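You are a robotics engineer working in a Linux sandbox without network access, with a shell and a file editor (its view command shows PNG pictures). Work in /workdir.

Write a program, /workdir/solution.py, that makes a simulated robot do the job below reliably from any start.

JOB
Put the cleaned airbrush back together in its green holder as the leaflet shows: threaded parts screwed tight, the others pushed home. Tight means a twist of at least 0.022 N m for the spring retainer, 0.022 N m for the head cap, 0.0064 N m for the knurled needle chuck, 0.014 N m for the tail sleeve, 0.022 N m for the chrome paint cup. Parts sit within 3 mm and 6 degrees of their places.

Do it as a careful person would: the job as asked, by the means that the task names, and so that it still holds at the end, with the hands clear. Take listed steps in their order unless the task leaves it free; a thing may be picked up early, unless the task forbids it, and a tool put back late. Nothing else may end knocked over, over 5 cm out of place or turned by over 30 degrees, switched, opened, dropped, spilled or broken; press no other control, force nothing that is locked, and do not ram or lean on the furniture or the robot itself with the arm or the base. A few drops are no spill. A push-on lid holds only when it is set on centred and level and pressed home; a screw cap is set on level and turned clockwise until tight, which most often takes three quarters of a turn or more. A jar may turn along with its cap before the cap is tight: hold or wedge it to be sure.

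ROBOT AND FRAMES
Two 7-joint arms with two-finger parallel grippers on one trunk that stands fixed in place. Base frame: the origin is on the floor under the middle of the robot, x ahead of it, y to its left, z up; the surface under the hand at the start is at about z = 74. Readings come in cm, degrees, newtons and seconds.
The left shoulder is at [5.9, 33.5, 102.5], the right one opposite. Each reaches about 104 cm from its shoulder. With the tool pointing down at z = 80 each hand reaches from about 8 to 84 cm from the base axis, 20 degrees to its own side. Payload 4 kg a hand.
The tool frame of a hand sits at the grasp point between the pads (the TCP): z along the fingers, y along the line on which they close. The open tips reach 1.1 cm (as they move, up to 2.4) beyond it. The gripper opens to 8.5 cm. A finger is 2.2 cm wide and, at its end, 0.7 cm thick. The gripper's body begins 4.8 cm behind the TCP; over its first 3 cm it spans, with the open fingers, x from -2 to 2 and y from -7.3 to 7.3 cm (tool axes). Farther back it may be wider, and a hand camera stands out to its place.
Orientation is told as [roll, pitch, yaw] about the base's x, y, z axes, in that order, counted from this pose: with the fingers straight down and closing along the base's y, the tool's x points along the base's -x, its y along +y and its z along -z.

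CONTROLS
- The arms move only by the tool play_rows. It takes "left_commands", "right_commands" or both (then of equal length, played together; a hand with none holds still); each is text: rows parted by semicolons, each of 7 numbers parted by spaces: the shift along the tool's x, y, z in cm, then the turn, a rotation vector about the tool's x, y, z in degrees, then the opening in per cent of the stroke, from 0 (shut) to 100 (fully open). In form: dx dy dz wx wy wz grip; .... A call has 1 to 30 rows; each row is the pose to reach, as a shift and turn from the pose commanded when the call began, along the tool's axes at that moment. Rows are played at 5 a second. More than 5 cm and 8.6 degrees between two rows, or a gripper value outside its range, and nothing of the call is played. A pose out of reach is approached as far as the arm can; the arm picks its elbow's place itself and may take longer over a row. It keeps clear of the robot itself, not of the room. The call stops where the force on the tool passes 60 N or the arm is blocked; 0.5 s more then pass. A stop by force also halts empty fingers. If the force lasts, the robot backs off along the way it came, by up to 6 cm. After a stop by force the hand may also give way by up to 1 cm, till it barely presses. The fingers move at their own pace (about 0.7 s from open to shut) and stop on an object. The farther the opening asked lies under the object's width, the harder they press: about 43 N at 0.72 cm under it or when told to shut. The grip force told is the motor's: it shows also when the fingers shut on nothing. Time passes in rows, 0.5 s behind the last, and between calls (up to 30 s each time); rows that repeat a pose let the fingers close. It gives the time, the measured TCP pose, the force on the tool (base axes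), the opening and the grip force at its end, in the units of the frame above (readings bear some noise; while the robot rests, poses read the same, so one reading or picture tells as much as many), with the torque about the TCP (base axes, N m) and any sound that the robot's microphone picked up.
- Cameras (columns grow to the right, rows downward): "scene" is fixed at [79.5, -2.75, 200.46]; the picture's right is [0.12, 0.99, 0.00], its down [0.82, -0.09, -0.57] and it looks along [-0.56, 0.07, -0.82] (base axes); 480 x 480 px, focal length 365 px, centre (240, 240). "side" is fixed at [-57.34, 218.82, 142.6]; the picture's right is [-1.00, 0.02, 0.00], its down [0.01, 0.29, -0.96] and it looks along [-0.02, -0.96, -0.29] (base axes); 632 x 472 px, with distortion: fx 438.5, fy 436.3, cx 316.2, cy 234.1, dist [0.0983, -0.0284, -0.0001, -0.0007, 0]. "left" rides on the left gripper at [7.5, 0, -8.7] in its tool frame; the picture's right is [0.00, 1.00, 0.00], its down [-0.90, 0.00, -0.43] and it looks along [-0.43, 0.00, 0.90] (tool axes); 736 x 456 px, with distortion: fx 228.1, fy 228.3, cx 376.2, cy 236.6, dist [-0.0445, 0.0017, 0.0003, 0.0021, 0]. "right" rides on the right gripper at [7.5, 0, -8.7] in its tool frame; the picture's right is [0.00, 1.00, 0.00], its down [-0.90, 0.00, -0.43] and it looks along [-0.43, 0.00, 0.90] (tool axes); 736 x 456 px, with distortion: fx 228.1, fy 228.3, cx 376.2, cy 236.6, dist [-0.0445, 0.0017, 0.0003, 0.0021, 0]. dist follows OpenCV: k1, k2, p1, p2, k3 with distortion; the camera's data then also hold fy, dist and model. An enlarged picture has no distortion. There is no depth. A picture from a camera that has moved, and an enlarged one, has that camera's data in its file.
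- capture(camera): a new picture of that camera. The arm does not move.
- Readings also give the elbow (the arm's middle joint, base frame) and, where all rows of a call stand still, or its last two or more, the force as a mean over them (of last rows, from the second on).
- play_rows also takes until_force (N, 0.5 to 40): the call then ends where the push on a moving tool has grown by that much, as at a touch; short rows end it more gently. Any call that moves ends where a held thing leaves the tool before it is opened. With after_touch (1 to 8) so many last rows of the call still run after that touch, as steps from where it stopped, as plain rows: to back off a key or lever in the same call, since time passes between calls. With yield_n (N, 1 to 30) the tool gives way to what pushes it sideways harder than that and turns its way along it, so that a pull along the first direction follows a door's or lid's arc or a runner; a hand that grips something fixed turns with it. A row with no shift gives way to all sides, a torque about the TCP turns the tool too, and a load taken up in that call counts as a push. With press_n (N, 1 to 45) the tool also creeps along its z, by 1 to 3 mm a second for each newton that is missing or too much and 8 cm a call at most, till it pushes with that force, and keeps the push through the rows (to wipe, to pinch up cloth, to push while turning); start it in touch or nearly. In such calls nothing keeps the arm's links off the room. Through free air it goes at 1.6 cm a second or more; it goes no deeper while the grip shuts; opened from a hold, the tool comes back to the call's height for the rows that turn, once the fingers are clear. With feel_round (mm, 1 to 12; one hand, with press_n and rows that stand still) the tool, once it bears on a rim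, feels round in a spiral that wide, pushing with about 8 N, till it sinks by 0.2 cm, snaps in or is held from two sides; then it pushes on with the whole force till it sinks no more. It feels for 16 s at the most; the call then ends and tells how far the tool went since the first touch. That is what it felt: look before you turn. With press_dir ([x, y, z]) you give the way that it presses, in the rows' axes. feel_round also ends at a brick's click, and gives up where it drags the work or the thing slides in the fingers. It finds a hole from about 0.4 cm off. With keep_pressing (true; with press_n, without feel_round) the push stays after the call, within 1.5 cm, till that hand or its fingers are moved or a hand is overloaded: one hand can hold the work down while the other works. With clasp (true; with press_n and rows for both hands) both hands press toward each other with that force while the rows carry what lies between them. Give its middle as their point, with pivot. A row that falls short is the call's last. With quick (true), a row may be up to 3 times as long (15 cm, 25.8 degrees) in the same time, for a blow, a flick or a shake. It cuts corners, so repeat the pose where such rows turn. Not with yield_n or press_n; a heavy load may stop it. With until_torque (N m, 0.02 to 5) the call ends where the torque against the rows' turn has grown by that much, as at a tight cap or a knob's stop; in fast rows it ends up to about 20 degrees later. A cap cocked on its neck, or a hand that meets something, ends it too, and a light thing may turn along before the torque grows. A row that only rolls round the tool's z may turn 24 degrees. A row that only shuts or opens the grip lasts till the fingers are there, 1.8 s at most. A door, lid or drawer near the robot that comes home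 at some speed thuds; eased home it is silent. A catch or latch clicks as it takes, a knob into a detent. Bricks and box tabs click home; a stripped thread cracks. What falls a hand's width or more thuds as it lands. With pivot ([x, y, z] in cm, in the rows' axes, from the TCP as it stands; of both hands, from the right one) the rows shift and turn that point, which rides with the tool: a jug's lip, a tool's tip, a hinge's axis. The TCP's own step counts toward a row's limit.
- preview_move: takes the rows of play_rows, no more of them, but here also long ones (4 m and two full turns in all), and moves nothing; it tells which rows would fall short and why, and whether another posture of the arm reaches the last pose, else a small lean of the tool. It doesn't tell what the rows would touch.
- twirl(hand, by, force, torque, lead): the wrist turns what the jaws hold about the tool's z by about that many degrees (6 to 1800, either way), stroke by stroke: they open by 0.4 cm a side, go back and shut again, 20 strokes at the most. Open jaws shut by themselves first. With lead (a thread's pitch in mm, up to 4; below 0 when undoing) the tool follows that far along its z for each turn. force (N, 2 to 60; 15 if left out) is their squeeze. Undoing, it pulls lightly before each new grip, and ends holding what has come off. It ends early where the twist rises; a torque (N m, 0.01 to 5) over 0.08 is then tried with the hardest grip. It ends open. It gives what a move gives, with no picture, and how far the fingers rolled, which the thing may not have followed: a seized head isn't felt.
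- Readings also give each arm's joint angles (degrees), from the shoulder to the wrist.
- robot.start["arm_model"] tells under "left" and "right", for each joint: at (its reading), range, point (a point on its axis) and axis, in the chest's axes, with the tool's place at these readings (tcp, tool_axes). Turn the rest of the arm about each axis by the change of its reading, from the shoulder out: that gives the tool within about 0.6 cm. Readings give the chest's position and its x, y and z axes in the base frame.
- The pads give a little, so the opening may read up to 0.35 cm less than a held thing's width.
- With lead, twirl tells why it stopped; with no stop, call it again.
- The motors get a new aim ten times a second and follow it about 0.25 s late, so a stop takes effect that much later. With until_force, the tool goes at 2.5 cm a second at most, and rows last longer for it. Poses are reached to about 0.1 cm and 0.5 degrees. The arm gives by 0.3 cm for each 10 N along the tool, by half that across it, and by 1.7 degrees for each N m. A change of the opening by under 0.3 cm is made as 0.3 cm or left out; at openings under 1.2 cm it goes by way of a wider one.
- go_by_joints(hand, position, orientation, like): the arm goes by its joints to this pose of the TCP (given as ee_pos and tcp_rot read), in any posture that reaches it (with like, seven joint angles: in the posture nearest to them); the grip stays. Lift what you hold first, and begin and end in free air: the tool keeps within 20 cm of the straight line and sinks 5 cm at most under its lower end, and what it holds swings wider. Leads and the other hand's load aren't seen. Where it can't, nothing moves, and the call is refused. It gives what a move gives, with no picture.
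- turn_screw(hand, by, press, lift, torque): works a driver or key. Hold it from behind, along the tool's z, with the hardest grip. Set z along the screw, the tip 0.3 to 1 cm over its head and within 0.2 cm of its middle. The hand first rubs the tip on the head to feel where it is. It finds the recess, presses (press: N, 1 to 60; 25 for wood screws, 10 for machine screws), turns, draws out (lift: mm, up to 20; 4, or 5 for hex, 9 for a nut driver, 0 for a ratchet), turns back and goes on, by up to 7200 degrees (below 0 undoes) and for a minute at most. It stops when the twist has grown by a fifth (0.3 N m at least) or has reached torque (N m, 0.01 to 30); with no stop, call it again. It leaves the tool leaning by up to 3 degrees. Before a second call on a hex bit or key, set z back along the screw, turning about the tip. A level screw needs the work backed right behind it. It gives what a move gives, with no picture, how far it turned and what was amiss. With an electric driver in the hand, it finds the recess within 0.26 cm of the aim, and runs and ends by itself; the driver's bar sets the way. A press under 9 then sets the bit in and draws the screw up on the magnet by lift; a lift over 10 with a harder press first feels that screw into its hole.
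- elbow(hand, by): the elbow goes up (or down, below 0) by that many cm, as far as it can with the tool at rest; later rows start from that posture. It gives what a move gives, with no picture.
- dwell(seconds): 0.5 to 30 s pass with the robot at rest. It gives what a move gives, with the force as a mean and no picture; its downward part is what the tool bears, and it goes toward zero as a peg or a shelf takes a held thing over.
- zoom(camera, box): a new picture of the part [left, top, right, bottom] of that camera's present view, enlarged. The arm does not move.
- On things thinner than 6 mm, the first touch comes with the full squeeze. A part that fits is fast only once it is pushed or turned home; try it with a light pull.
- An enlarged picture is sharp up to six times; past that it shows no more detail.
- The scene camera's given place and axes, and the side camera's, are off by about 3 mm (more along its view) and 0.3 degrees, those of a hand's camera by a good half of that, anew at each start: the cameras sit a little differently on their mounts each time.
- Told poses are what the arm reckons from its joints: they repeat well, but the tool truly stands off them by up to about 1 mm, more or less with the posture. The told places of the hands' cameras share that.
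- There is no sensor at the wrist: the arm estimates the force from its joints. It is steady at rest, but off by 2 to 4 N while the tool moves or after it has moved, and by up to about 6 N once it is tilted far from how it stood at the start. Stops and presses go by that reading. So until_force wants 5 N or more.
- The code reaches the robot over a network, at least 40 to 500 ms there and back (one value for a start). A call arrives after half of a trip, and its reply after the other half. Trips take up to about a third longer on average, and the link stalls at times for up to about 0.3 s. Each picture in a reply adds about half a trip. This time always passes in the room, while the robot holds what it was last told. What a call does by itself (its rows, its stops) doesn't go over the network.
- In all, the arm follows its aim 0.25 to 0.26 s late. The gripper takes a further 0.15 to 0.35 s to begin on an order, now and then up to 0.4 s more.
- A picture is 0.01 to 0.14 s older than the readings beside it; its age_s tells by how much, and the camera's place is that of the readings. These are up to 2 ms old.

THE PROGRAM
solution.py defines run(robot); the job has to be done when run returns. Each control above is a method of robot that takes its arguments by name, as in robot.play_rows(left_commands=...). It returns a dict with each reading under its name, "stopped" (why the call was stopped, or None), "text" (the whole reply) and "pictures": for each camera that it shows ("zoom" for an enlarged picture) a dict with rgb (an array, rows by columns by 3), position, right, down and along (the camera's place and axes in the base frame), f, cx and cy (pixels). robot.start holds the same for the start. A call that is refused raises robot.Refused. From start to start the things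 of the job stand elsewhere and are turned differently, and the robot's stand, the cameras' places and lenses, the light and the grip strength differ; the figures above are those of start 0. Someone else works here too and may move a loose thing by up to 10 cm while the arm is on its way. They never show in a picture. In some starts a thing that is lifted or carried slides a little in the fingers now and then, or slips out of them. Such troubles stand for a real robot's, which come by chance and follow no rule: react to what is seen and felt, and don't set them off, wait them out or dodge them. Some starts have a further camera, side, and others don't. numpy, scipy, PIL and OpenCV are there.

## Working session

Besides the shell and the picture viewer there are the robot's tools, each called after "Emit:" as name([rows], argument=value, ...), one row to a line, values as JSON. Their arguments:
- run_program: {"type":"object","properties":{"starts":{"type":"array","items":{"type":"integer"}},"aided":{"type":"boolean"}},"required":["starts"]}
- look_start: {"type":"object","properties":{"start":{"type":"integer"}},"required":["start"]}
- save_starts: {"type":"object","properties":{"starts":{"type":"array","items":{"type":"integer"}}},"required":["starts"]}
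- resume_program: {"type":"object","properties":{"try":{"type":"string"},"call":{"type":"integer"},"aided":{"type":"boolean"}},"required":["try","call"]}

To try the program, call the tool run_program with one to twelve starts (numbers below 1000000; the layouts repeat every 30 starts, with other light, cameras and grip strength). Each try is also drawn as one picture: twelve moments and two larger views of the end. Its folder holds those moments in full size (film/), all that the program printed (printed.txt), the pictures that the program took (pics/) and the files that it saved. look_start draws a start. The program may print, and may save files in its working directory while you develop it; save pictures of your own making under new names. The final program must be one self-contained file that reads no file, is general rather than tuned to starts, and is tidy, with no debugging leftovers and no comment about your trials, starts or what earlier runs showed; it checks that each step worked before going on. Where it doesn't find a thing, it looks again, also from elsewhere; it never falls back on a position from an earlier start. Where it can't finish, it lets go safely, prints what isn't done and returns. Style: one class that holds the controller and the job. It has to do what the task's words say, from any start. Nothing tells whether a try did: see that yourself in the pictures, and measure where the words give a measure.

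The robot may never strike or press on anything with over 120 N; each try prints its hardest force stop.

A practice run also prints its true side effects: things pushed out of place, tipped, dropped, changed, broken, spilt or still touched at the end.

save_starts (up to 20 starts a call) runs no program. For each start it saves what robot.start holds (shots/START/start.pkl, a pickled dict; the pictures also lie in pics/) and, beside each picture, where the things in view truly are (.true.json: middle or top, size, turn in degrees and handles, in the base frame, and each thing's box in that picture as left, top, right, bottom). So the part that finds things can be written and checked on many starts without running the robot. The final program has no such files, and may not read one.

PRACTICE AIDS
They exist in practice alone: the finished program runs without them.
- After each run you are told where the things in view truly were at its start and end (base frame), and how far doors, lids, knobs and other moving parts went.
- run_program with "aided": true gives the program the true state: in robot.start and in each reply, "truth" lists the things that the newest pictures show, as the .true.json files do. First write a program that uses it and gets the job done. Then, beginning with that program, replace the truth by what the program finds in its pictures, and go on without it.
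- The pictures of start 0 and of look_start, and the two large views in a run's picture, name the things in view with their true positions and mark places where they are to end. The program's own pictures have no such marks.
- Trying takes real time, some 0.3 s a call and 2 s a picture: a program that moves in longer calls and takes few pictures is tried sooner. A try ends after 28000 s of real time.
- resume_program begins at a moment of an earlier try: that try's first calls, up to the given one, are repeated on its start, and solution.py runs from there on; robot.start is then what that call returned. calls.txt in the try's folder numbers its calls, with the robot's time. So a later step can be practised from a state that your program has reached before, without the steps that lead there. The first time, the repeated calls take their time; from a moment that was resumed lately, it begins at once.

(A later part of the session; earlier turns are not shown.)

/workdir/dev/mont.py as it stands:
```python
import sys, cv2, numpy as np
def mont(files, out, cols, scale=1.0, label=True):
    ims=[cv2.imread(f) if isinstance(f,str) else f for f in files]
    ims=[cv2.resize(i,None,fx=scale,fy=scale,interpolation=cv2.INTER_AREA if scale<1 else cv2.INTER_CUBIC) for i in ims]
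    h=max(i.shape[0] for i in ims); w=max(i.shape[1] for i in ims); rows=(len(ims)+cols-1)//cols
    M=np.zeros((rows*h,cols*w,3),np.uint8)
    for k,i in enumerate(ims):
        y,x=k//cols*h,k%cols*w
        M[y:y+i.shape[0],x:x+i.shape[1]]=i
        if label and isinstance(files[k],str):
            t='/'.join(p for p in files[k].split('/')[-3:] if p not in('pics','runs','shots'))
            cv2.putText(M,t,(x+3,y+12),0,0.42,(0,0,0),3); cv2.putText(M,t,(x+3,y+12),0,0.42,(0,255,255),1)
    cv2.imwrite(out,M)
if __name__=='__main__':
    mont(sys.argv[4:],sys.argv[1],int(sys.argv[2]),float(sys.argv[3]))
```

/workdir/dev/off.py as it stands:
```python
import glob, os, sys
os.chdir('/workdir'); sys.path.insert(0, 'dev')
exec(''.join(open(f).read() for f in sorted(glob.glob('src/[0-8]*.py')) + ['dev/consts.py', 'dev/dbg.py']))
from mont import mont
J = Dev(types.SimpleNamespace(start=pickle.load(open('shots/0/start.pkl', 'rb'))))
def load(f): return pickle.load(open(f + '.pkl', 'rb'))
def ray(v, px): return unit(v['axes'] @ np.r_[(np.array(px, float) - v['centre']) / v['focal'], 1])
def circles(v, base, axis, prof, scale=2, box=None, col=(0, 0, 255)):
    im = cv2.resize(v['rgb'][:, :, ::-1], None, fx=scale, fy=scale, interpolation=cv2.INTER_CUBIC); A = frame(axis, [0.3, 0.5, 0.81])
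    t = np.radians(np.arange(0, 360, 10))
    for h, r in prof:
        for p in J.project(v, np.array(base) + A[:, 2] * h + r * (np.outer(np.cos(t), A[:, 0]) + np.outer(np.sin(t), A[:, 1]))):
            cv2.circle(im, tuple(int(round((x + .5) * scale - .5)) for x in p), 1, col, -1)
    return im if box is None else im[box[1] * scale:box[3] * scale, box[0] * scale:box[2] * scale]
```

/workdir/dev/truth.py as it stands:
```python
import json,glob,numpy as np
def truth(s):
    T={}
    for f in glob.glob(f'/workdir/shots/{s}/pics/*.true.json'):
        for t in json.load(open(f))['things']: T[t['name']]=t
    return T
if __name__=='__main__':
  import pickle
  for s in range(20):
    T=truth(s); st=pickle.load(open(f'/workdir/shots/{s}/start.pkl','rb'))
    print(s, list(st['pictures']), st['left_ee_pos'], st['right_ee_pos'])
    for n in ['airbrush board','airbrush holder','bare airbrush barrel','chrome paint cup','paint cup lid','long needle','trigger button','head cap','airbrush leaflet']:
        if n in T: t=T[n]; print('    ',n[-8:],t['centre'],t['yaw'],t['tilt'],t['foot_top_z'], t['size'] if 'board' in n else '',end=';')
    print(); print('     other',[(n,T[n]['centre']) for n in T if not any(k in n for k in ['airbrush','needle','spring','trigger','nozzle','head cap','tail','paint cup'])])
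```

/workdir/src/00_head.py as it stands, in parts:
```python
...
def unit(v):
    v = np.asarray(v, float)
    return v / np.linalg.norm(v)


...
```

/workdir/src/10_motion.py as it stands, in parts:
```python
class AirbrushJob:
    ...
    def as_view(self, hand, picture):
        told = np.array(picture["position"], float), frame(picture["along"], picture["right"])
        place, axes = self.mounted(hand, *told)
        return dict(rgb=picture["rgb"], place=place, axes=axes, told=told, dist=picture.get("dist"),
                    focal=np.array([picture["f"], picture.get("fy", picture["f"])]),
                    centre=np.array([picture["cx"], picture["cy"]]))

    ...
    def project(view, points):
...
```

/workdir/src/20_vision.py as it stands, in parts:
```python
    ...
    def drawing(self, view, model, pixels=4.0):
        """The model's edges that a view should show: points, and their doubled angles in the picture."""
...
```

View /workdir/start0/pics/000_scene.png

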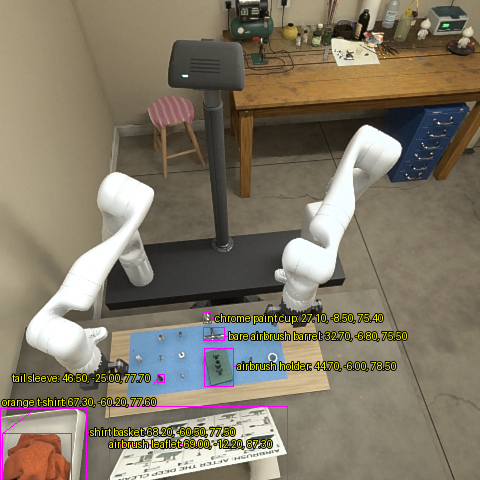

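```bash
cd /workdir; for d in runs/*; do echo $d $(ls $d/*.pkl 2>/dev/null | xargs -n1 basename 2>/dev/null | sed 's/.pkl//' | tr '\n' ' ' | cut -c1-260); done; python3 dev/truth.py | grep -v other | cut -c1-700
```

```text
runs/002_start1
runs/003_start0
runs/004_start0
runs/005_start7 z_barrel z_cap z_chuck z_cup z_holder z_lid z_nozzle z_retainer z_spring z_tail z_trigger z_tube
runs/006_start7 bar_top cap_side hold_front hold_side hold_top noz_side
runs/007_start7 bar_above bar_held bar_in
runs/008_start7 bar_above bar_held bar_in bar_pull
runs/009_start7 pull rest
runs/010_start7 pull trig_above trig_above_l trig_in_l trig_pull_l
runs/011_start7
runs/012_start7
runs/013_start7 a_pick b_picked
runs/014_start7 a_pick
runs/015_start7
runs/016_start7 c_line_r d_line_l
runs/017_start7 a b
runs/018_start7 a0 a1 a2
runs/019_start7 a_l a_r b_l b_r c_l03 c_l07 c_l11 c_l15 d_l
runs/020_start7 retainer_held retainer_in retainer_pick retainer_s retainer_w spring_free spring_held spring_in spring_pick spring_s spring_w tube_free
runs/021_start7 a retainer_in
runs/022_start7 a0 a1 a2 a3 a4 a5 a6 a7
runs/023_start7 a00 a01 a02 a03 a04 a05 a06 a07 a08 a09 a10 a11 a12 a13
runs/024_start7 retainer00 retainer01 retainer02 retainer03
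runs/025_start7 retainer00
runs/026_start7 cap_b noz_a noz_b nozzle_held nozzle_pick
runs/027_start7 a79.05_0.55 a79.2_0.3 a79.2_0.55 a79.2_0 a79.33_0.55
runs/028_start7 held nozzle_s nozzle_w s-45 s0 s45 w-45 w45
runs/029_start7 cap_held cap_in cap_pick cap_s cap_w noz_free nozzle_in
runs/030_start7 cap_held cap_in cap_pick cap_s cap_w narrow noz_free nozzle_in
runs/031_start7 nozzle_in s-0.08_0 s0.06_0 s0_-0.08 s0_0.08 s0_0 t-0.08_0 t0.06_0 t0_-0.08 t0_0.08 t0_0
runs/032_start7 a b c
runs/033_start7 a1 a3 a5 a7 z
runs/034_start7 a0 a1 a2 a3 a4 a5 a6 z
runs/035_start7 a0 a1 a2 b0 b1 b2 b3 b4 b5 z
runs/036_start7 a0 a1 a2 a3 a4 a5 a6 a7 z
runs/037_start7 b0 b1 b2 b3 b4 b5 b6 b7 z
runs/038_start7 a0 a1 a2 b0 b1 b2 b3 b4 b5 z
runs/039_start7 a0 a1 a2 b0 z
runs/040_start7 cap_held cap_in cap_pick cap_s cap_w z
runs/041_start7 chuck cup lid needle ret ring1 ring2 tail trig
runs/042_start7 long needle_s long needle_w moved n_grip n_held n_pick s-45 s0 s45 w-45 w0 w45
runs/043_start7 u0 u1 u2 u3 u4 u5 u6 u7 u8
0 ['scene', 'right', 'left', 'side'] [43.33, 15.45, 106.24] [50.35, -35.91, 99.47]
     h holder [44.7, -6.0, 78.5] -172.0 0 [74.9, 82.2] ;     h barrel [32.7, -6.8, 75.5] 0.0 89 [74.7, 76.3] ;     aint cup [27.1, -8.5, 75.4] -174.0 94 [74.0, 76.9] ;      cup lid [30.4, 20.1, 75.8] -154.0 0 [74.9, 76.7] ;     g needle [39.5, -31.9, 80.8] -90.0 1 [74.9, 86.8] ;     r button [32.5, -18.0, 77.1] -90.0 0 [76.1, 78.1] ;     head cap [44.0, 5.0, 77.2] -90.0 0 [76.1, 78.4] ;      leaflet [69.0, -12.2, 87.3] -87.0 0 [74.0, 100.5] ;
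1 ['scene', 'right', 'left', 'side'] [48.04, 25.43, 102.97] [44.51, -11.42, 104.34]
     sh board [40.0, 3.5, 76.7] -91.0 0 [74.0, 79.4] [72.0, 28.0, 5.4];     h holder [41.8, 2.0, 78.5] -165.0 0 [74.9, 82.2] ;     h barrel [30.7, 3.5, 75.5] -1.0 89 [74.7, 76.3] ;     aint cup [37.7, 16.9, 76.0] -126.0 69 [74.2, 77.8] ;      cup lid [27.6, 16.8, 75.8] -146.0 0 [74.9, 76.7] ;     g needle [36.8, -21.8, 80.8] -91.0 1 [74.9, 86.8] ;     r button [30.2, -7.7, 77.1] -91.0 0 [76.1, 78.1] ;     head cap [42.3, 15.0, 77.2] -91.0 0 [76.1, 78.4] ;      leaflet [71.9, 2.7, 87.3] -85.0 0 [74.0, 100.5] ;
2 ['scene', 'right', 'left', 'side'] [44.6, 11.06, 109.63] [47.19, -26.97, 101.62]
     sh board [46.6, -3.7, 76.7] -90.0 0 [74.0, 79.4] [72.0, 28.0, 5.4];     h holder [50.2, -6.7, 78.5] -44.0 0 [74.9, 82.2] ;     h barrel [37.3, -4.0, 75.5] 0.0 89 [74.7, 76.3] ;     aint cup [58.8, 8.6, 76.0] -101.0 69 [74.2, 77.8] ;      cup lid [55.4, 16.6, 75.8] -109.0 0 [74.9, 76.7] ;     g needle [44.1, -29.1, 80.8] -90.0 1 [74.9, 86.8] ;     r button [37.1, -15.2, 77.1] -90.0 0 [76.1, 78.1] ;     head cap [48.5, 7.8, 77.2] -90.0 0 [76.1, 78.4] ;      leaflet [75.1, -8.8, 87.3] -94.0 0 [74.0, 100.5] ;
3 ['scene', 'right', 'left', 'side'] [46.8, 27.62, 107.2] [45.25, -8.14, 110.18]
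     sh board [42.0, 8.5, 76.7] -90.0 0 [74.0, 79.4] [72.0, 28.0, 5.4];     h holder [46.3, 8.5, 78.5] 168.0 0 [74.9, 82.2] ;     h barrel [32.7, 8.2, 75.5] 0.0 89 [74.7, 76.3] ;     aint cup [29.6, 1.4, 76.0] 19.0 69 [74.2, 77.8] ;      cup lid [25.8, 16.4, 75.4] -92.0 90 [73.4, 77.4] ;     g needle [39.4, -16.9, 80.8] -90.0 1 [74.9, 86.8] ;     r button [32.5, -3.0, 77.1] -90.0 0 [76.1, 78.1] ;     head cap [44.0, 20.0, 77.2] -90.0 0 [76.1, 78.4] ;      leaflet [70.4, 7.6, 87.3] -90.0 0 [74.0, 100.5] ;
4 ['scene', 'right', 'left', 'side'] [45.37, 7.53, 107.72] [45.71, -29.46, 105.78]
     sh board [42.0, -6.5, 76.7] -90.0 0 [74.0, 79.4] [72.0, 28.0, 5.4];     h holder [47.1, -6.1, 78.5] 28.0 0 [74.9, 82.2] ;     h barrel [32.7, -6.8, 75.5] 0.0 89 [74.7, 76.3] ;     aint cup [29.7, 16.6, 76.0] 140.0 69 [74.2, 77.8] ;      cup lid [25.0, 8.0, 75.0] 67.0 128 [73.2, 76.9] ;     g needle [39.5, -31.9, 80.8] -90.0 1 [74.9, 86.8] ;     r button [32.5, -18.0, 77.1] -90.0 0 [76.1, 78.1] ;     head cap [44.0, 5.0, 77.2] -90.0 0 [76.1, 78.4] ;      leaflet [71.1, -7.5, 87.3] -83.0 0 [74.0, 100.5] ;
5 ['scene', 'right', 'left', 'side'] [44.22, 12.38, 107.43] [44.69, -30.97, 107.27]
     sh board [52.0, -6.5, 76.7] -90.0 0 [74.0, 79.4] [72.0, 28.0, 5.4];     h holder [54.7, -6.9, 78.5] -68.0 0 [74.9, 82.2] ;     h barrel [42.7, -6.8, 75.5] 0.0 89 [74.7, 76.3] ;     aint cup [59.6, 6.7, 76.0] -111.0 69 [74.2, 77.8] ;      cup lid [46.7, 14.0, 76.0] -154.0 16 [74.7, 77.4] ;     g needle [49.5, -31.9, 80.8] -90.0 1 [74.9, 86.8] ;     r button [42.5, -18.0, 77.1] -90.0 0 [76.1, 78.1] ;     head cap [54.0, 5.0, 77.2] -90.0 0 [76.1, 78.4] ;      leaflet [79.6, -0.9, 87.3] -96.0 0 [74.0, 100.5] ;
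6 ['scene', 'right', 'left', 'side'] [49.46, 22.67, 100.14] [51.09, -18.79, 102.79]
     sh board [49.8, 5.6, 76.7] -90.0 0 [74.0, 79.4] [72.0, 28.0, 5.4];     h holder [51.7, 3.7, 78.5] -45.0 0 [74.9, 82.2] ;     h barrel [40.6, 5.3, 75.5] 0.0 89 [74.7, 76.3] ;     aint cup [44.2, 29.3, 76.0] -107.0 69 [74.2, 77.8] ;      cup lid [39.5, -1.6, 75.8] 20.0 0 [74.9, 76.7] ;     g needle [47.4, -19.8, 80.8] -90.0 1 [74.9, 86.8] ;     r button [40.4, -6.0, 77.1] -90.0 0 [76.1, 78.1] ;     head cap [51.8, 17.1, 77.2] -90.0 0 [76.1, 78.4] ;      leaflet [76.1, 0.8, 87.3] -92.0 0 [74.0, 100.5] ;
7 ['scene', 'right', 'left', 'side'] [37.63, -0.24, 103.76] [48.44, -39.9, 102.7]
     sh board [42.0, -11.5, 76.7] -90.0 0 [74.0, 79.4] [72.0, 28.0, 5.4];     h holder [43.0, -11.5, 78.5] -90.0 0 [74.9, 82.2] ;     h barrel [32.7, -11.8, 75.5] 0.0 89 [74.7, 76.3] ;     aint cup [41.3, 6.8, 76.0] 75.0 69 [74.2, 77.8] ;      cup lid [53.5, -14.4, 75.8] -143.0 0 [74.9, 76.7] ;     g needle [39.5, -36.9, 80.8] -90.0 1 [74.9, 86.8] ;     r button [32.5, -23.0, 77.1] -90.0 0 [76.1, 78.1] ;     head cap [44.0, 0.0, 77.2] -90.0 0 [76.1, 78.4] ;      leaflet [70.2, -2.8, 87.3] -98.0 0 [74.0, 100.5] ;
8 ['scene', 'right', 'left', 'side'] [44.5, 11.86, 109.33] [52.86, -33.74, 99.49]
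     h holder [43.0, -1.5, 78.5] -90.0 0 [74.9, 82.2] ;     h barrel [32.7, -1.8, 75.5] 0.0 89 [74.7, 76.3] ;     aint cup [33.0, 20.6, 76.0] 16.0 69 [74.2, 77.8] ;      cup lid [53.9, -0.5, 75.8] 91.0 0 [74.9, 76.7] ;     g needle [39.5, -26.9, 80.8] -90.0 1 [74.9, 86.8] ;     r button [32.5, -13.0, 77.1] -90.0 0 [76.1, 78.1] ;     head cap [44.0, 10.0, 77.2] -90.0 0 [76.1, 78.4] ;      leaflet [69.8, -8.6, 87.3] -94.0 0 [74.0, 100.5] ;
9 ['scene', 'right', 'left', 'side'] [51.7, 16.63, 99.98] [46.57, -28.01, 104.32]
     sh board [52.0, -1.5, 76.7] -90.0 0 [74.0, 79.4] [72.0, 28.0, 5.4];     h holder [57.5, -2.3, 78.5] 45.0 0 [74.9, 82.2] ;     h barrel [42.7, -1.8, 75.5] 0.0 89 [74.7, 76.3] ;     aint cup [63.6, 13.4, 76.0] 162.0 69 [74.2, 77.8] ;      cup lid [38.2, 8.4, 75.8] -136.0 0 [74.9, 76.7] ;     g needle [49.5, -26.9, 80.8] -90.0 1 [74.9, 86.8] ;     r button [42.5, -13.0, 77.1] -90.0 0 [76.1, 78.1] ;     head cap [54.0, 10.0, 77.2] -90.0 0 [76.1, 78.4] ;      leaflet [80.9, -4.3, 87.3] -90.0 0 [74.0, 100.5] ;
10 ['scene', 'right', 'left', 'side'] [52.03, 15.48, 103.78] [49.0, -23.75, 107.24]
     sh board [42.0, -1.5, 76.7] -90.0 0 [74.0, 79.4] [72.0, 28.0, 5.4];     h holder [45.8, -3.1, 78.5] 93.0 0 [74.9, 82.2] ;     h barrel [32.7, -1.8, 75.5] 0.0 89 [74.7, 76.3] ;     aint cup [37.7, 23.9, 76.0] 126.0 69 [74.2, 77.8] ;      cup lid [24.1, 12.6, 74.9] 173.0 180 [74.0, 75.8] ;     g needle [39.5, -26.9, 80.8] -90.0 1 [74.9, 86.8] ;     r button [32.5, -13.0, 77.1] -90.0 0 [76.1, 78.1] ;     head cap [44.0, 10.0, 77.2] -90.0 0 [76.1, 78.4] ;      leaflet [69.9, -3.7, 87.3] -98.0 0 [74.0, 100.5] ;
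11 ['scene', 'right', 'left', 'side'] [43.95, 13.59, 108.4] [43.04, -16.16, 106.6]
     sh board [50.4, -3.2, 76.7] -91.0 0 [74.0, 79.4] [72.0, 28.0, 5.4];     h holder [50.1, 0.1, 78.5] 179.0 0 [74.9, 82.2] ;     h barrel [41.2, -3.3, 75.5] -1.0 89 [74.7, 76.3] ;     aint cup [47.6, 9.7, 76.0] -129.0 69 [74.2, 77.8] ;      cup lid [50.5, 18.0, 75.8] -80.0 0 [74.9, 76.7] ;     g needle [47.3, -28.6, 80.8] -91.0 1 [74.9, 86.8] ;     r button [40.7, -14.5, 77.1] -91.0 0 [76.1, 78.1] ;     head cap [52.7, 8.3, 77.2] -91.0 0 [76.1, 78.4] ;      leaflet [78.4, -2.4, 87.3] -94.0 0 [74.0, 100.5] ;
12 ['scene', 'right', 'left', 'side'] [45.32, 7.81, 105.32] [45.19, -30.16, 103.96]
     sh board [52.0, -6.5, 76.7] -90.0 0 [74.0, 79.4] [72.0, 28.0, 5.4];     h holder [55.8, -5.3, 78.5] -131.0 0 [74.9, 82.2] ;     h barrel [42.7, -6.8, 75.5] 0.0 89 [74.7, 76.3] ;     aint cup [39.3, -17.9, 76.0] -36.0 69 [74.2, 77.8] ;      cup lid [38.5, 3.2, 75.8] 173.0 0 [74.9, 76.7] ;     g needle [49.5, -31.9, 80.8] -90.0 1 [74.9, 86.8] ;     r button [42.5, -18.0, 77.1] -90.0 0 [76.1, 78.1] ;     head cap [54.0, 5.0, 77.2] -90.0 0 [76.1, 78.4] ;      leaflet [80.5, -2.8, 87.3] -82.0 0 [74.0, 100.5] ;
13 ['scene', 'right', 'left', 'side'] [47.8, 25.88, 103.8] [43.89, -13.96, 105.08]
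     sh board [41.4, 4.3, 76.7] -89.0 0 [74.0, 79.4] [72.0, 28.0, 5.4];     h holder [42.4, 4.4, 78.5] -89.0 0 [74.9, 82.2] ;     h barrel [32.1, 3.9, 75.5] 1.0 89 [74.7, 76.3] ;     aint cup [48.3, 22.2, 76.0] 26.0 69 [74.2, 77.8] ;      cup lid [29.1, 19.1, 75.8] -178.0 0 [74.9, 76.7] ;     g needle [39.2, -21.1, 80.8] -89.0 1 [74.9, 86.8] ;     r button [32.0, -7.3, 77.1] -89.0 0 [76.1, 78.1] ;     head cap [43.2, 15.9, 77.2] -89.0 0 [76.1, 78.4] ;      leaflet [69.8, 4.5, 87.3] -93.0 0 [74.0, 100.5] ;
14 ['scene', 'right', 'left', 'side'] [50.81, 19.34, 102.85] [43.99, -13.35, 105.07]
     sh board [41.0, -0.6, 76.7] -88.0 0 [74.0, 79.4] [72.0, 28.0, 5.4];     h holder [47.7, 1.3, 78.5] -30.0 0 [74.9, 82.2] ;     h barrel [31.7, -1.1, 75.5] 2.0 89 [74.7, 76.3] ;     aint cup [39.0, 17.4, 76.0] 142.0 69 [74.2, 77.8] ;      cup lid [28.8, 23.0, 75.8] 25.0 0 [74.9, 76.7] ;     g needle [39.1, -26.1, 80.8] -88.0 1 [74.9, 86.8] ;     r button [31.8, -12.3, 77.1] -88.0 0 [76.1, 78.1] ;     head cap [42.6, 11.0, 77.2] -88.0 0 [76.1, 78.4] ;      leaflet [67.4, -11.7, 87.3] -90.0 0 [74.0, 100.5] ;
15 ['scene', 'right', 'left', 'side'] [44.1, 12.95, 107.23] [42.5, -17.46, 107.81]
     sh board [47.0, 3.5, 76.7] -90.0 0 [74.0, 79.4] [72.0, 28.0, 5.4];     h holder [47.7, 1.7, 78.5] 14.0 0 [74.9, 82.2] ;     h barrel [37.7, 3.2, 75.5] 0.0 89 [74.7, 76.3] ;     aint cup [55.9, 26.4, 76.0] 136.0 69 [74.2, 77.8] ;      cup lid [57.9, -3.3, 75.8] -144.0 0 [74.9, 76.7] ;     g needle [44.5, -21.9, 80.8] -90.0 1 [74.9, 86.8] ;     r button [37.5, -8.0, 77.1] -90.0 0 [76.1, 78.1] ;     head cap [49.0, 15.0, 77.2] -90.0 0 [76.1, 78.4] ;      leaflet [75.4, 10.1, 87.3] -88.0 0 [74.0, 100.5] ;
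16 ['scene', 'right', 'left', 'side'] [53.15, 11.45, 102.3] [46.31, -28.47, 108.3]
     sh board [40.2, -10.3, 76.7] -93.0 0 [74.0, 79.4] [72.0, 28.0, 5.4];     h holder [42.8, -8.8, 78.5] 132.0 0 [74.9, 82.2] ;     h barrel [31.0, -10.2, 75.5] -3.0 89 [74.7, 76.3] ;     aint cup [49.9, -18.3, 76.0] 134.0 69 [74.2, 77.8] ;      cup lid [51.1, 12.4, 75.8] -57.0 0 [74.9, 76.7] ;     g needle [36.5, -35.6, 80.8] -93.0 1 [74.9, 86.8] ;     r button [30.2, -21.4, 77.1] -93.0 0 [76.1, 78.1] ;     head cap [42.8, 1.1, 77.2] -93.0 0 [76.1, 78.4] ;      leaflet [71.2, -15.4, 87.3] -80.0 0 [74.0, 100.5] ;
17 ['scene', 'right', 'left', 'side'] [40.85, 21.29, 108.91] [49.55, -22.28, 99.87]
     sh board [52.0, 3.5, 76.7] -90.0 0 [74.0, 79.4] [72.0, 28.0, 5.4];     h holder [54.3, 1.2, 78.5] -168.0 0 [74.9, 82.2] ;     h barrel [42.7, 3.2, 75.5] 0.0 89 [74.7, 76.3] ;     aint cup [58.9, 23.7, 76.0] 168.0 69 [74.2, 77.8] ;      cup lid [51.1, 25.2, 75.8] 50.0 0 [74.9, 76.7] ;     g needle [49.5, -21.9, 80.8] -90.0 1 [74.9, 86.8] ;     r button [42.5, -8.0, 77.1] -90.0 0 [76.1, 78.1] ;     head cap [54.0, 15.0, 77.2] -90.0 0 [76.1, 78.4] ;      leaflet [80.5, -1.9, 87.3] -95.0 0 [74.0, 100.5] ;
18 ['scene', 'right', 'left', 'side'] [52.21, 28.77, 99.81] [48.8, -23.96, 104.32]
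     sh board [56.9, 0.6, 76.7] -90.0 0 [74.0, 79.4] [72.0, 28.0, 5.4];     h holder [59.4, 1.1, 78.5] -77.0 0 [74.9, 82.2] ;     h barrel [47.6, 0.3, 75.5] 0.0 89 [74.7, 76.3] ;     aint cup [64.4, 21.3, 76.0] -170.0 69 [74.2, 77.8] ;      cup lid [53.6, 18.4, 75.8] -17.0 0 [74.9, 76.7] ;     g needle [54.3, -24.9, 80.8] -90.0 1 [74.9, 86.8] ;     r button [47.4, -10.9, 77.1] -90.0 0 [76.1, 78.1] ;     head cap [58.9, 12.0, 77.2] -90.0 0 [76.1, 78.4] ;      leaflet [85.0, 2.8, 87.3] -94.0 0 [74.0, 100.5] ;
19 ['scene', 'right', 'left', 'side'] [48.64, 24.37, 103.08] [51.56, -17.24, 103.9]
     sh board [45.9, 1.6, 76.7] -89.0 0 [74.0, 79.4] [72.0, 28.0, 5.4];     h holder [50.7, 3.8, 78.5] -39.0 0 [74.9, 82.2] ;     h barrel [36.6, 1.1, 75.5] 1.0 89 [74.7, 76.3] ;     aint cup [36.0, 22.7, 76.0] 104.0 69 [74.2, 77.8] ;      cup lid [33.1, 9.3, 75.8] -10.0 0 [74.9, 76.7] ;     g needle [44.0, -23.9, 80.8] -89.0 1 [74.9, 86.8] ;     r button [36.7, -10.1, 77.1] -89.0 0 [76.1, 78.1] ;     head cap [47.6, 13.2, 77.2] -89.0 0 [76.1, 78.4] ;      leaflet [76.4, -6.6, 87.3] -101.0 0 [74.0, 100.5] ;
```

```bash
cd /workdir; ls v | wc -l; python3 dev/mont.py v/m1.png 3 0.66 runs/005_start7/z_{trigger,tube,spring,retainer,chuck,tail,nozzle,cap,cup,lid,barrel,holder}.png; python3 dev/mont.py v/m2.png 3 0.66 runs/041_start7/{chuck,cup,lid,needle,ret,ring1,ring2,tail,trig}.png
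```

```text
3
```

View /workdir/v/m1.png

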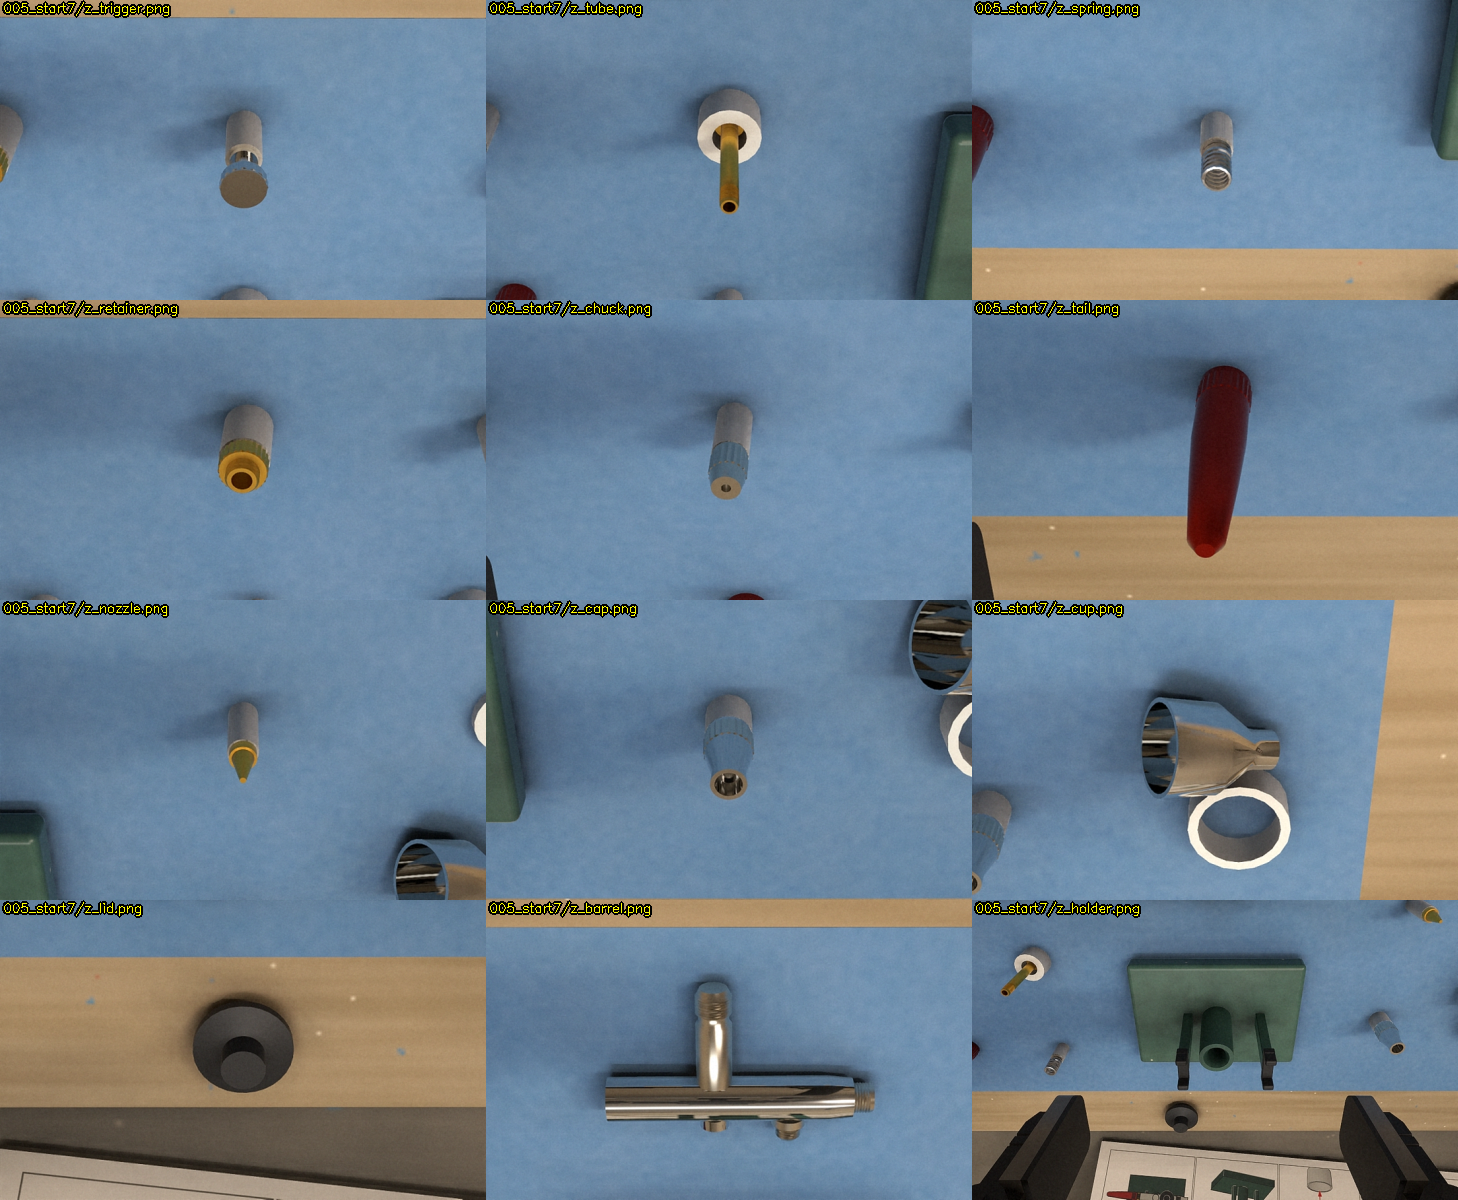

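View /workdir/v/m2.png

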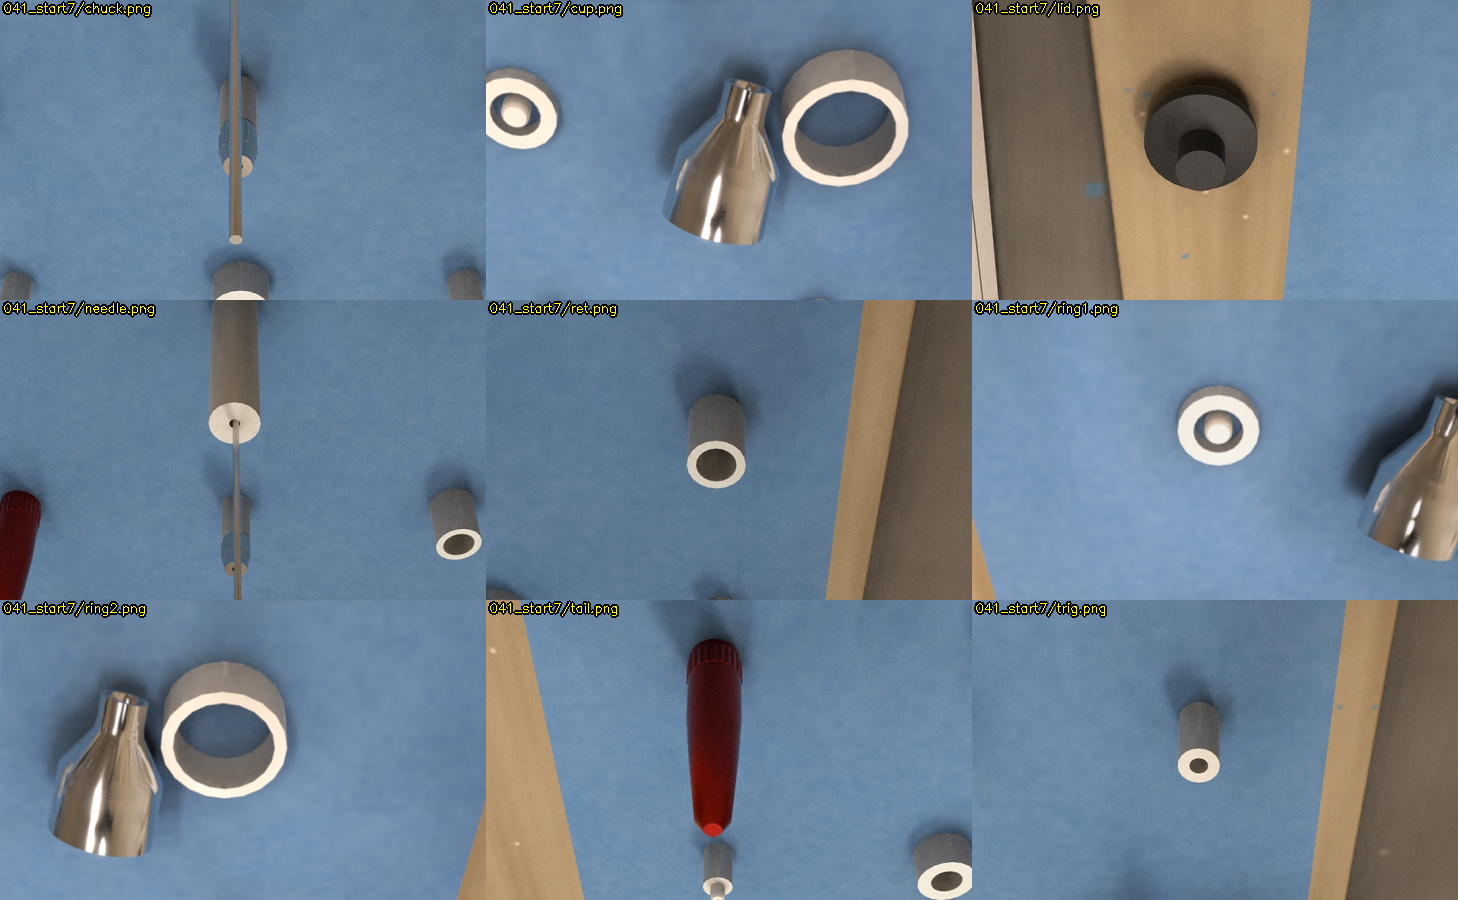

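```bash
cd /workdir; python3 dev/mont.py v/m1.png 3 0.66 runs/019_start7/{a_l,a_r,b_l,b_r}.png runs/020_start7/{spring_s,spring_w,retainer_s,retainer_w}.png runs/028_start7/{s0,w45}.png runs/040_start7/{cap_s,cap_w}.png; python3 dev/mont.py v/m2.png 3 0.66 runs/042_start7/{s0,w0,w45,n_pick,n_held,moved}.png runs/006_start7/{bar_top,cap_side,hold_front,hold_side,hold_top,noz_side}.png
```

```text
(no output)
```

View /workdir/v/m1.png

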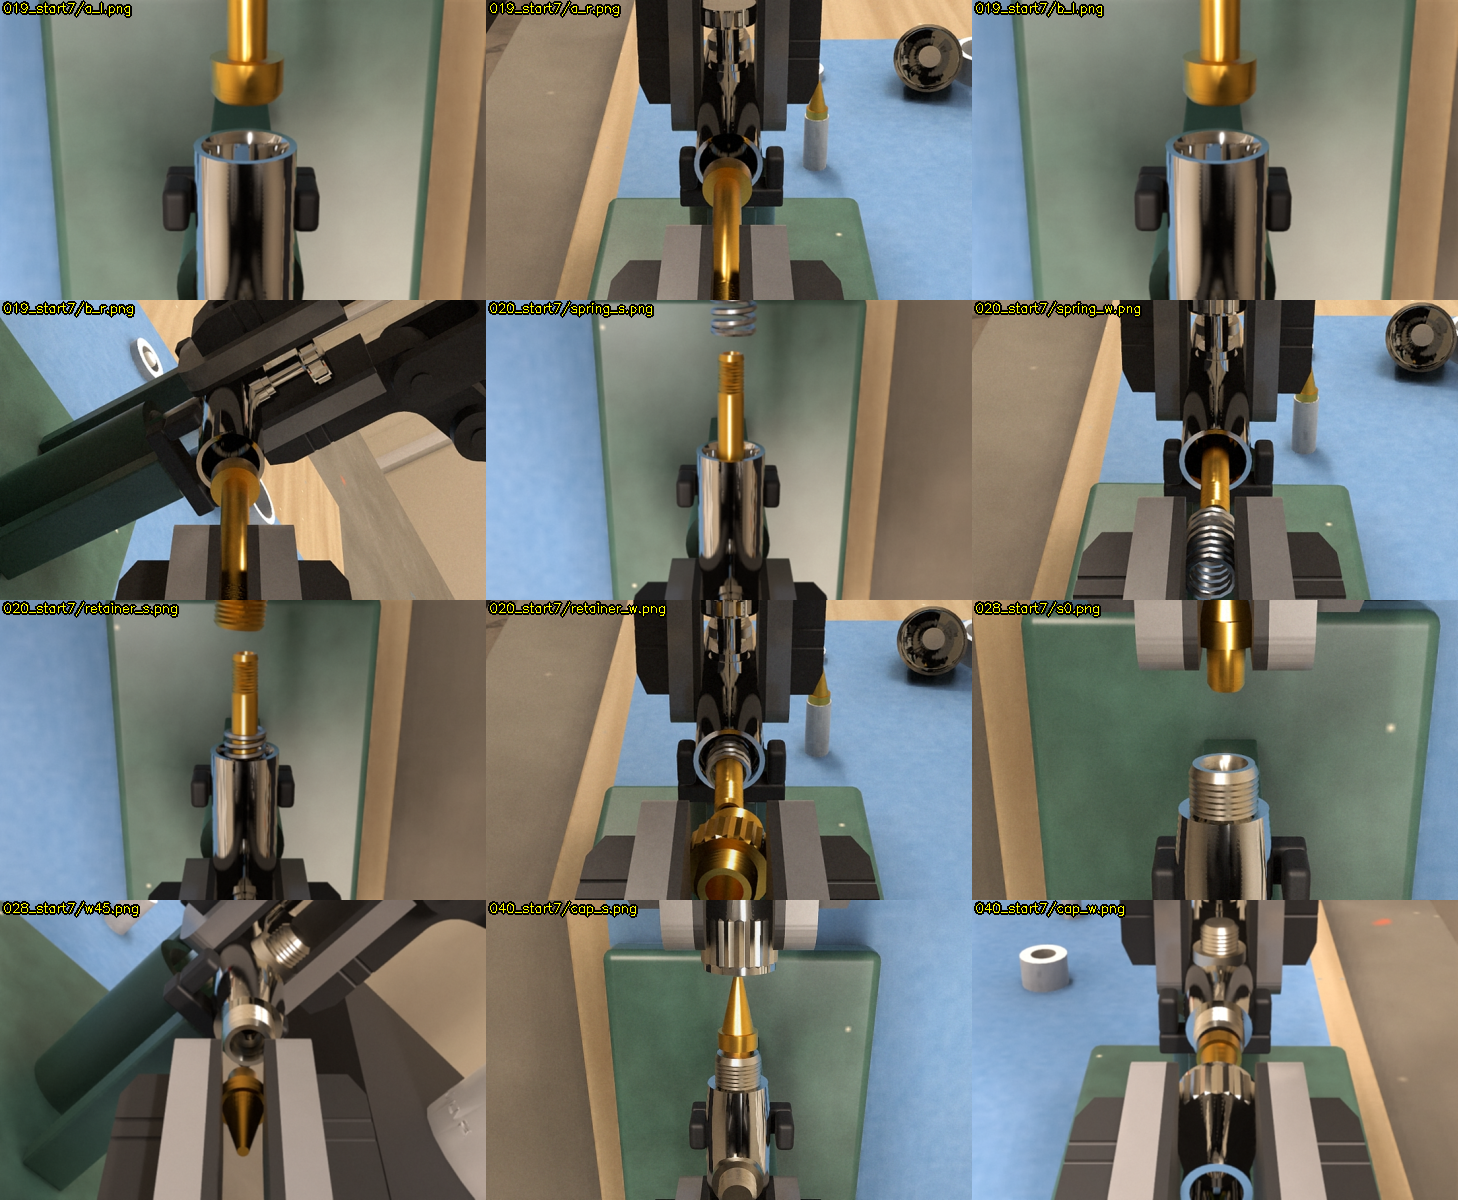

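View /workdir/v/m2.png

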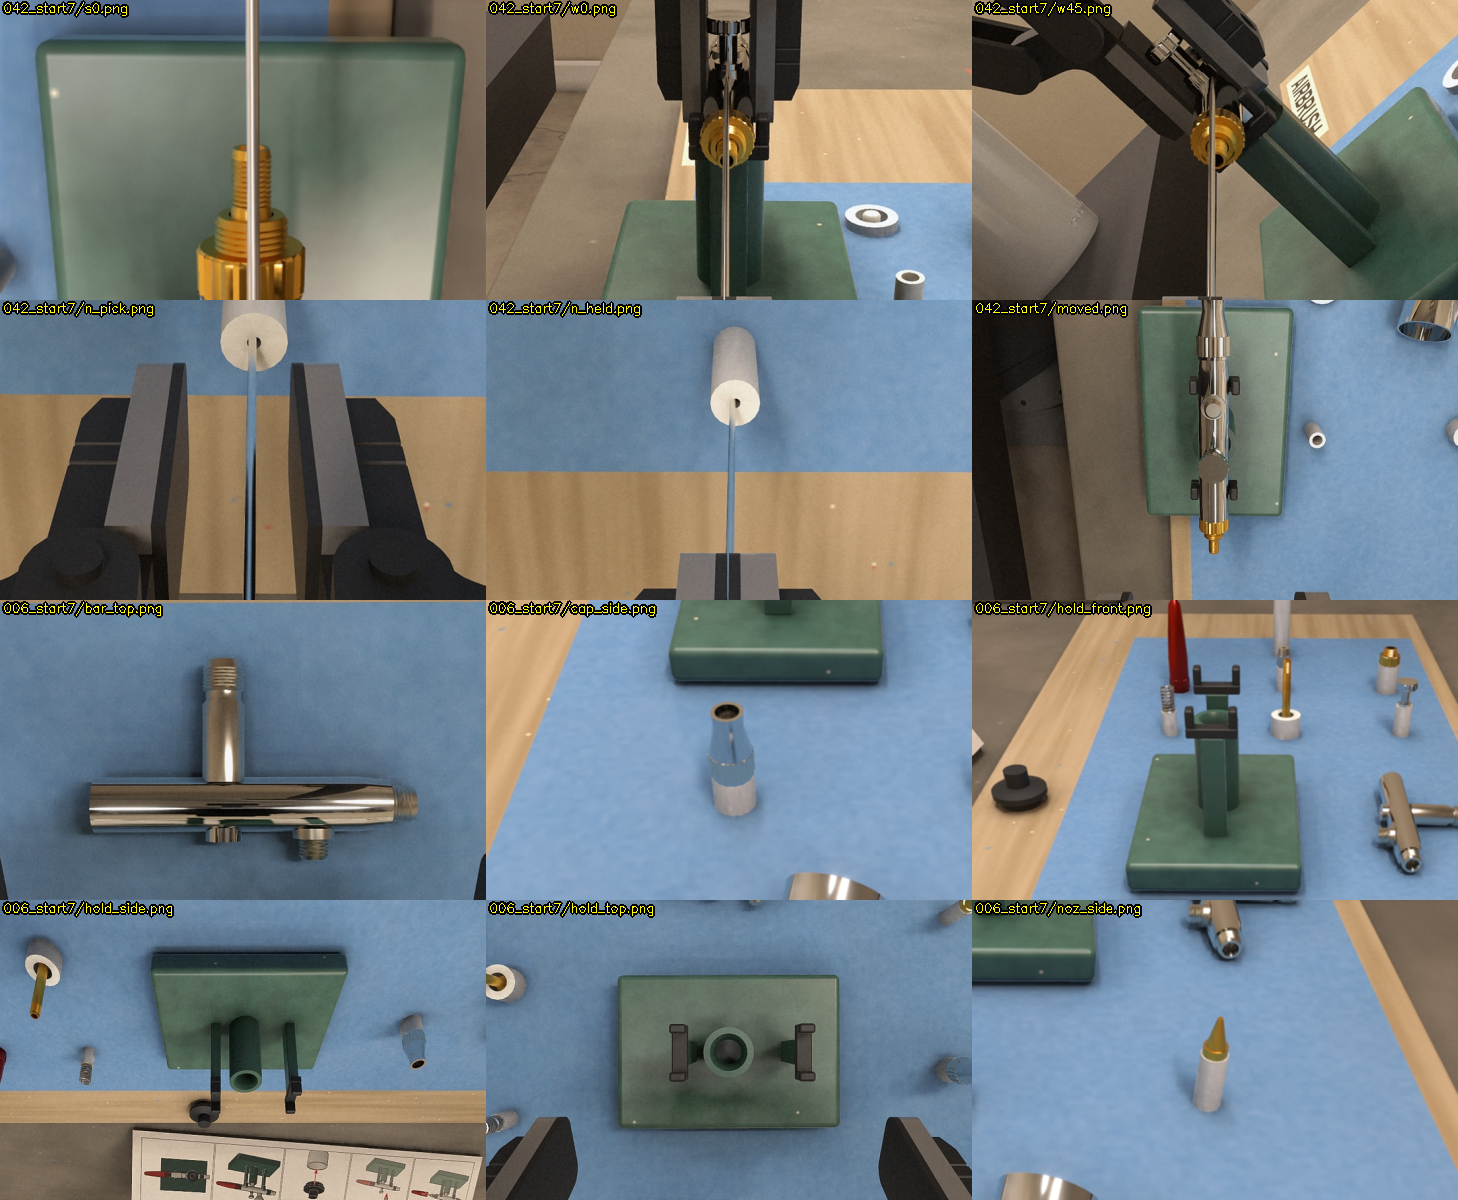

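```bash
cd /workdir; cat >> dev/off.py <<'EOF'
def rect(v, base, axis, h0, h1, r=1.0, ppc=200, grid=0.5):
    """picture laid on the plane through the axis that faces the camera; axis runs to the right"""
    axis = unit(axis); base = np.array(base, float); side = unit(np.cross(axis, v['place'] - base))
    hs = np.arange(h0, h1, 1 / ppc); rs = np.arange(-r, r, 1 / ppc)
    P = base + hs[None, :, None] * axis + rs[:, None, None] * side
    im = cv2.remap(v['rgb'][:, :, ::-1], J.project(v, P).astype(np.float32), None, cv2.INTER_CUBIC)
    for h in np.arange(np.ceil(h0 / .1) * .1, h1, .1):
        big = abs(h / grid - round(h / grid)) < 1e-3; x = int((h - h0) * ppc)
        cv2.line(im, (x, 0), (x, 14 if big else 6), (0, 255, 255)); cv2.line(im, (x, len(rs)), (x, len(rs) - (14 if big else 6)), (0, 255, 255))
        if big:
            cv2.putText(im, '%.1f' % h, (x - 10, 26), 0, .4, (0, 255, 255))
            for q in np.arange(-np.floor(r / .1) * .1, r, .1): cv2.circle(im, (x, int((q + r) * ppc)), 2 if abs(q / .5 - round(q / .5)) < 1e-3 else 1, (0, 0, 255), -1)
    return im
def overlay(v, model, scale=2, around=None, size=(360, 360), pixels=5):
    im = cv2.resize(v['rgb'][:, :, ::-1], None, fx=scale, fy=scale, interpolation=cv2.INTER_CUBIC)
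    pts, ang = J.drawing(v, model + v.get('hiding', []), pixels); sp = (J.project(v, pts) + .5) * scale - .5
    for p in sp: cv2.circle(im, tuple(int(round(x)) for x in p), 1, (0, 0, 255), -1)
    c = (sp.min(0) + sp.max(0)) / 2 if around is None else (J.project(v, around) + .5) * scale
    return cv2.getRectSubPix(im, size, tuple(map(float, c))) if size else im
def tru(T, name): return [t for n, t in T.items() if name in n][0]
EOF
cat > /tmp/t.py <<'EOF'
exec(open('/workdir/dev/off.py').read())
for f in ['005_start7/z_trigger','006_start7/bar_top','041_start7/chuck','019_start7/a_l']:
    try:
        d=load('runs/'+f); print(f,type(d), len(d), d.keys() if isinstance(d,dict) else [type(x) for x in d])
        if not isinstance(d,dict): print(d[0].keys())
    except Exception as e: print(f,e)
EOF
python3 /tmp/t.py
```

```text
005_start7/z_trigger <class 'tuple'> 3 [<class 'dict'>, <class 'list'>, <class 'tuple'>]
dict_keys(['position', 'right', 'down', 'along', 'f', 'cx', 'cy', 'age_s', 'rgb'])
006_start7/bar_top <class 'tuple'> 3 [<class 'dict'>, <class 'list'>, <class 'tuple'>]
dict_keys(['position', 'right', 'down', 'along', 'f', 'cx', 'cy', 'age_s', 'rgb'])
041_start7/chuck <class 'tuple'> 3 [<class 'dict'>, <class 'dict'>, <class 'dict'>]
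dict_keys(['rgb', 'place', 'axes', 'told', 'dist', 'focal', 'centre'])
019_start7/a_l <class 'tuple'> 3 [<class 'dict'>, <class 'dict'>, <class 'dict'>]
dict_keys(['rgb', 'place', 'axes', 'told', 'dist', 'focal', 'centre'])
```

```bash
cd /workdir; python3 - <<'EOF'
s=open('dev/off.py').read()
s=s.replace("def load(f): return pickle.load(open(f + '.pkl', 'rb'))","""def load(f):
    v, T, P = pickle.load(open(f + '.pkl', 'rb'))
    if 'place' not in v: v = J.as_view('left', v); T = {t['name']: t for t in T}
    return v, T, P""")
open('dev/off.py','w').write(s)
EOF
cat > /tmp/t.py <<'EOF'
exec(open('/workdir/dev/off.py').read())
def R_(f,name,ax,h0,h1,r=0.9,d=(0,0,0)):
    v,T,P=load('runs/'+f); t=tru(T,name); print(f,t['centre'],t['size'])
    return rect(v,np.array(t['centre'])+d,ax,h0,h1,r,150)
ims=[R_('020_start7/retainer_w','retainer',-Y,-1.5,1.5),R_('028_start7/s0','nozzle',Y,-3,1),R_('040_start7/cap_s','head cap',Y,-4,.5),
R_('042_start7/s0','retainer',-Y,-1,3),R_('042_start7/moved','barrel',Y,2,7.5),R_('042_start7/moved','barrel',Y,-5.5,0),
R_('006_start7/cap_side','head cap',Z,-2.8,1.7),R_('006_start7/noz_side','nozzle',Z,-2.8,1.7),
R_('005_start7/z_trigger','trigger',Z,-2.8,1.7),R_('005_start7/z_chuck','chuck',Z,-2.8,1.7),R_('005_start7/z_retainer','retainer',Z,-2.8,1.7),R_('005_start7/z_spring','needle spring',Z,-2.8,1.7) if 0 else np.zeros((1,1,3),np.uint8)]
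mont(ims,'v/m1.png',2)
print([ (n,t['size']) for n,t in load('runs/042_start7/moved')[1].items()])
EOF
python3 /tmp/t.py
```

```text
020_start7/retainer_w [33.0, -15.8, 82.7] [1.2, 1.2, 1.6]
028_start7/s0 [32.9, -3.5, 82.0] [0.7, 0.7, 1.8]
040_start7/cap_s [32.9, -2.7, 82.0] [1.2, 1.2, 2.3]
042_start7/s0 [30.5, -2.3, 82.1] [1.2, 1.2, 1.6]
042_start7/moved [30.5, 1.4, 80.6] [4.1, 1.3, 7.0]
042_start7/moved [30.5, 1.4, 80.6] [4.1, 1.3, 7.0]
006_start7/cap_side [44.0, 0.0, 77.2] [1.2, 1.2, 2.3]
006_start7/noz_side [36.0, 0.0, 77.3] [0.7, 0.7, 1.8]
005_start7/z_trigger [32.5, -23.0, 77.1] [1.2, 1.2, 2.0]
005_start7/z_chuck [39.5, -30.0, 77.1] [0.8, 0.8, 1.2]
005_start7/z_retainer [32.5, -30.0, 76.9] [1.2, 1.2, 1.6]
[('airbrush holder', [11.0, 7.6, 7.3]), ('bare airbrush barrel', [4.1, 1.3, 7.0]), ('trigger button', [1.2, 1.2, 2.0]), ('needle tube', [0.8, 0.8, 4.4]), ('spring retainer', [1.2, 1.2, 1.6]), ('head cap', [1.2, 1.2, 2.3]), ('knurled needle chuck', [0.8, 0.8, 1.2]), ('tail sleeve', [1.3, 1.3, 5.7]), ('chrome paint cup', [2.6, 2.6, 3.4]), ('paint cup lid', [2.8, 2.8, 1.8]), ('airbrush board', [72.0, 28.0, 5.4]), ('airbrush leaflet', [42.0, 19.3, 26.5])]
```

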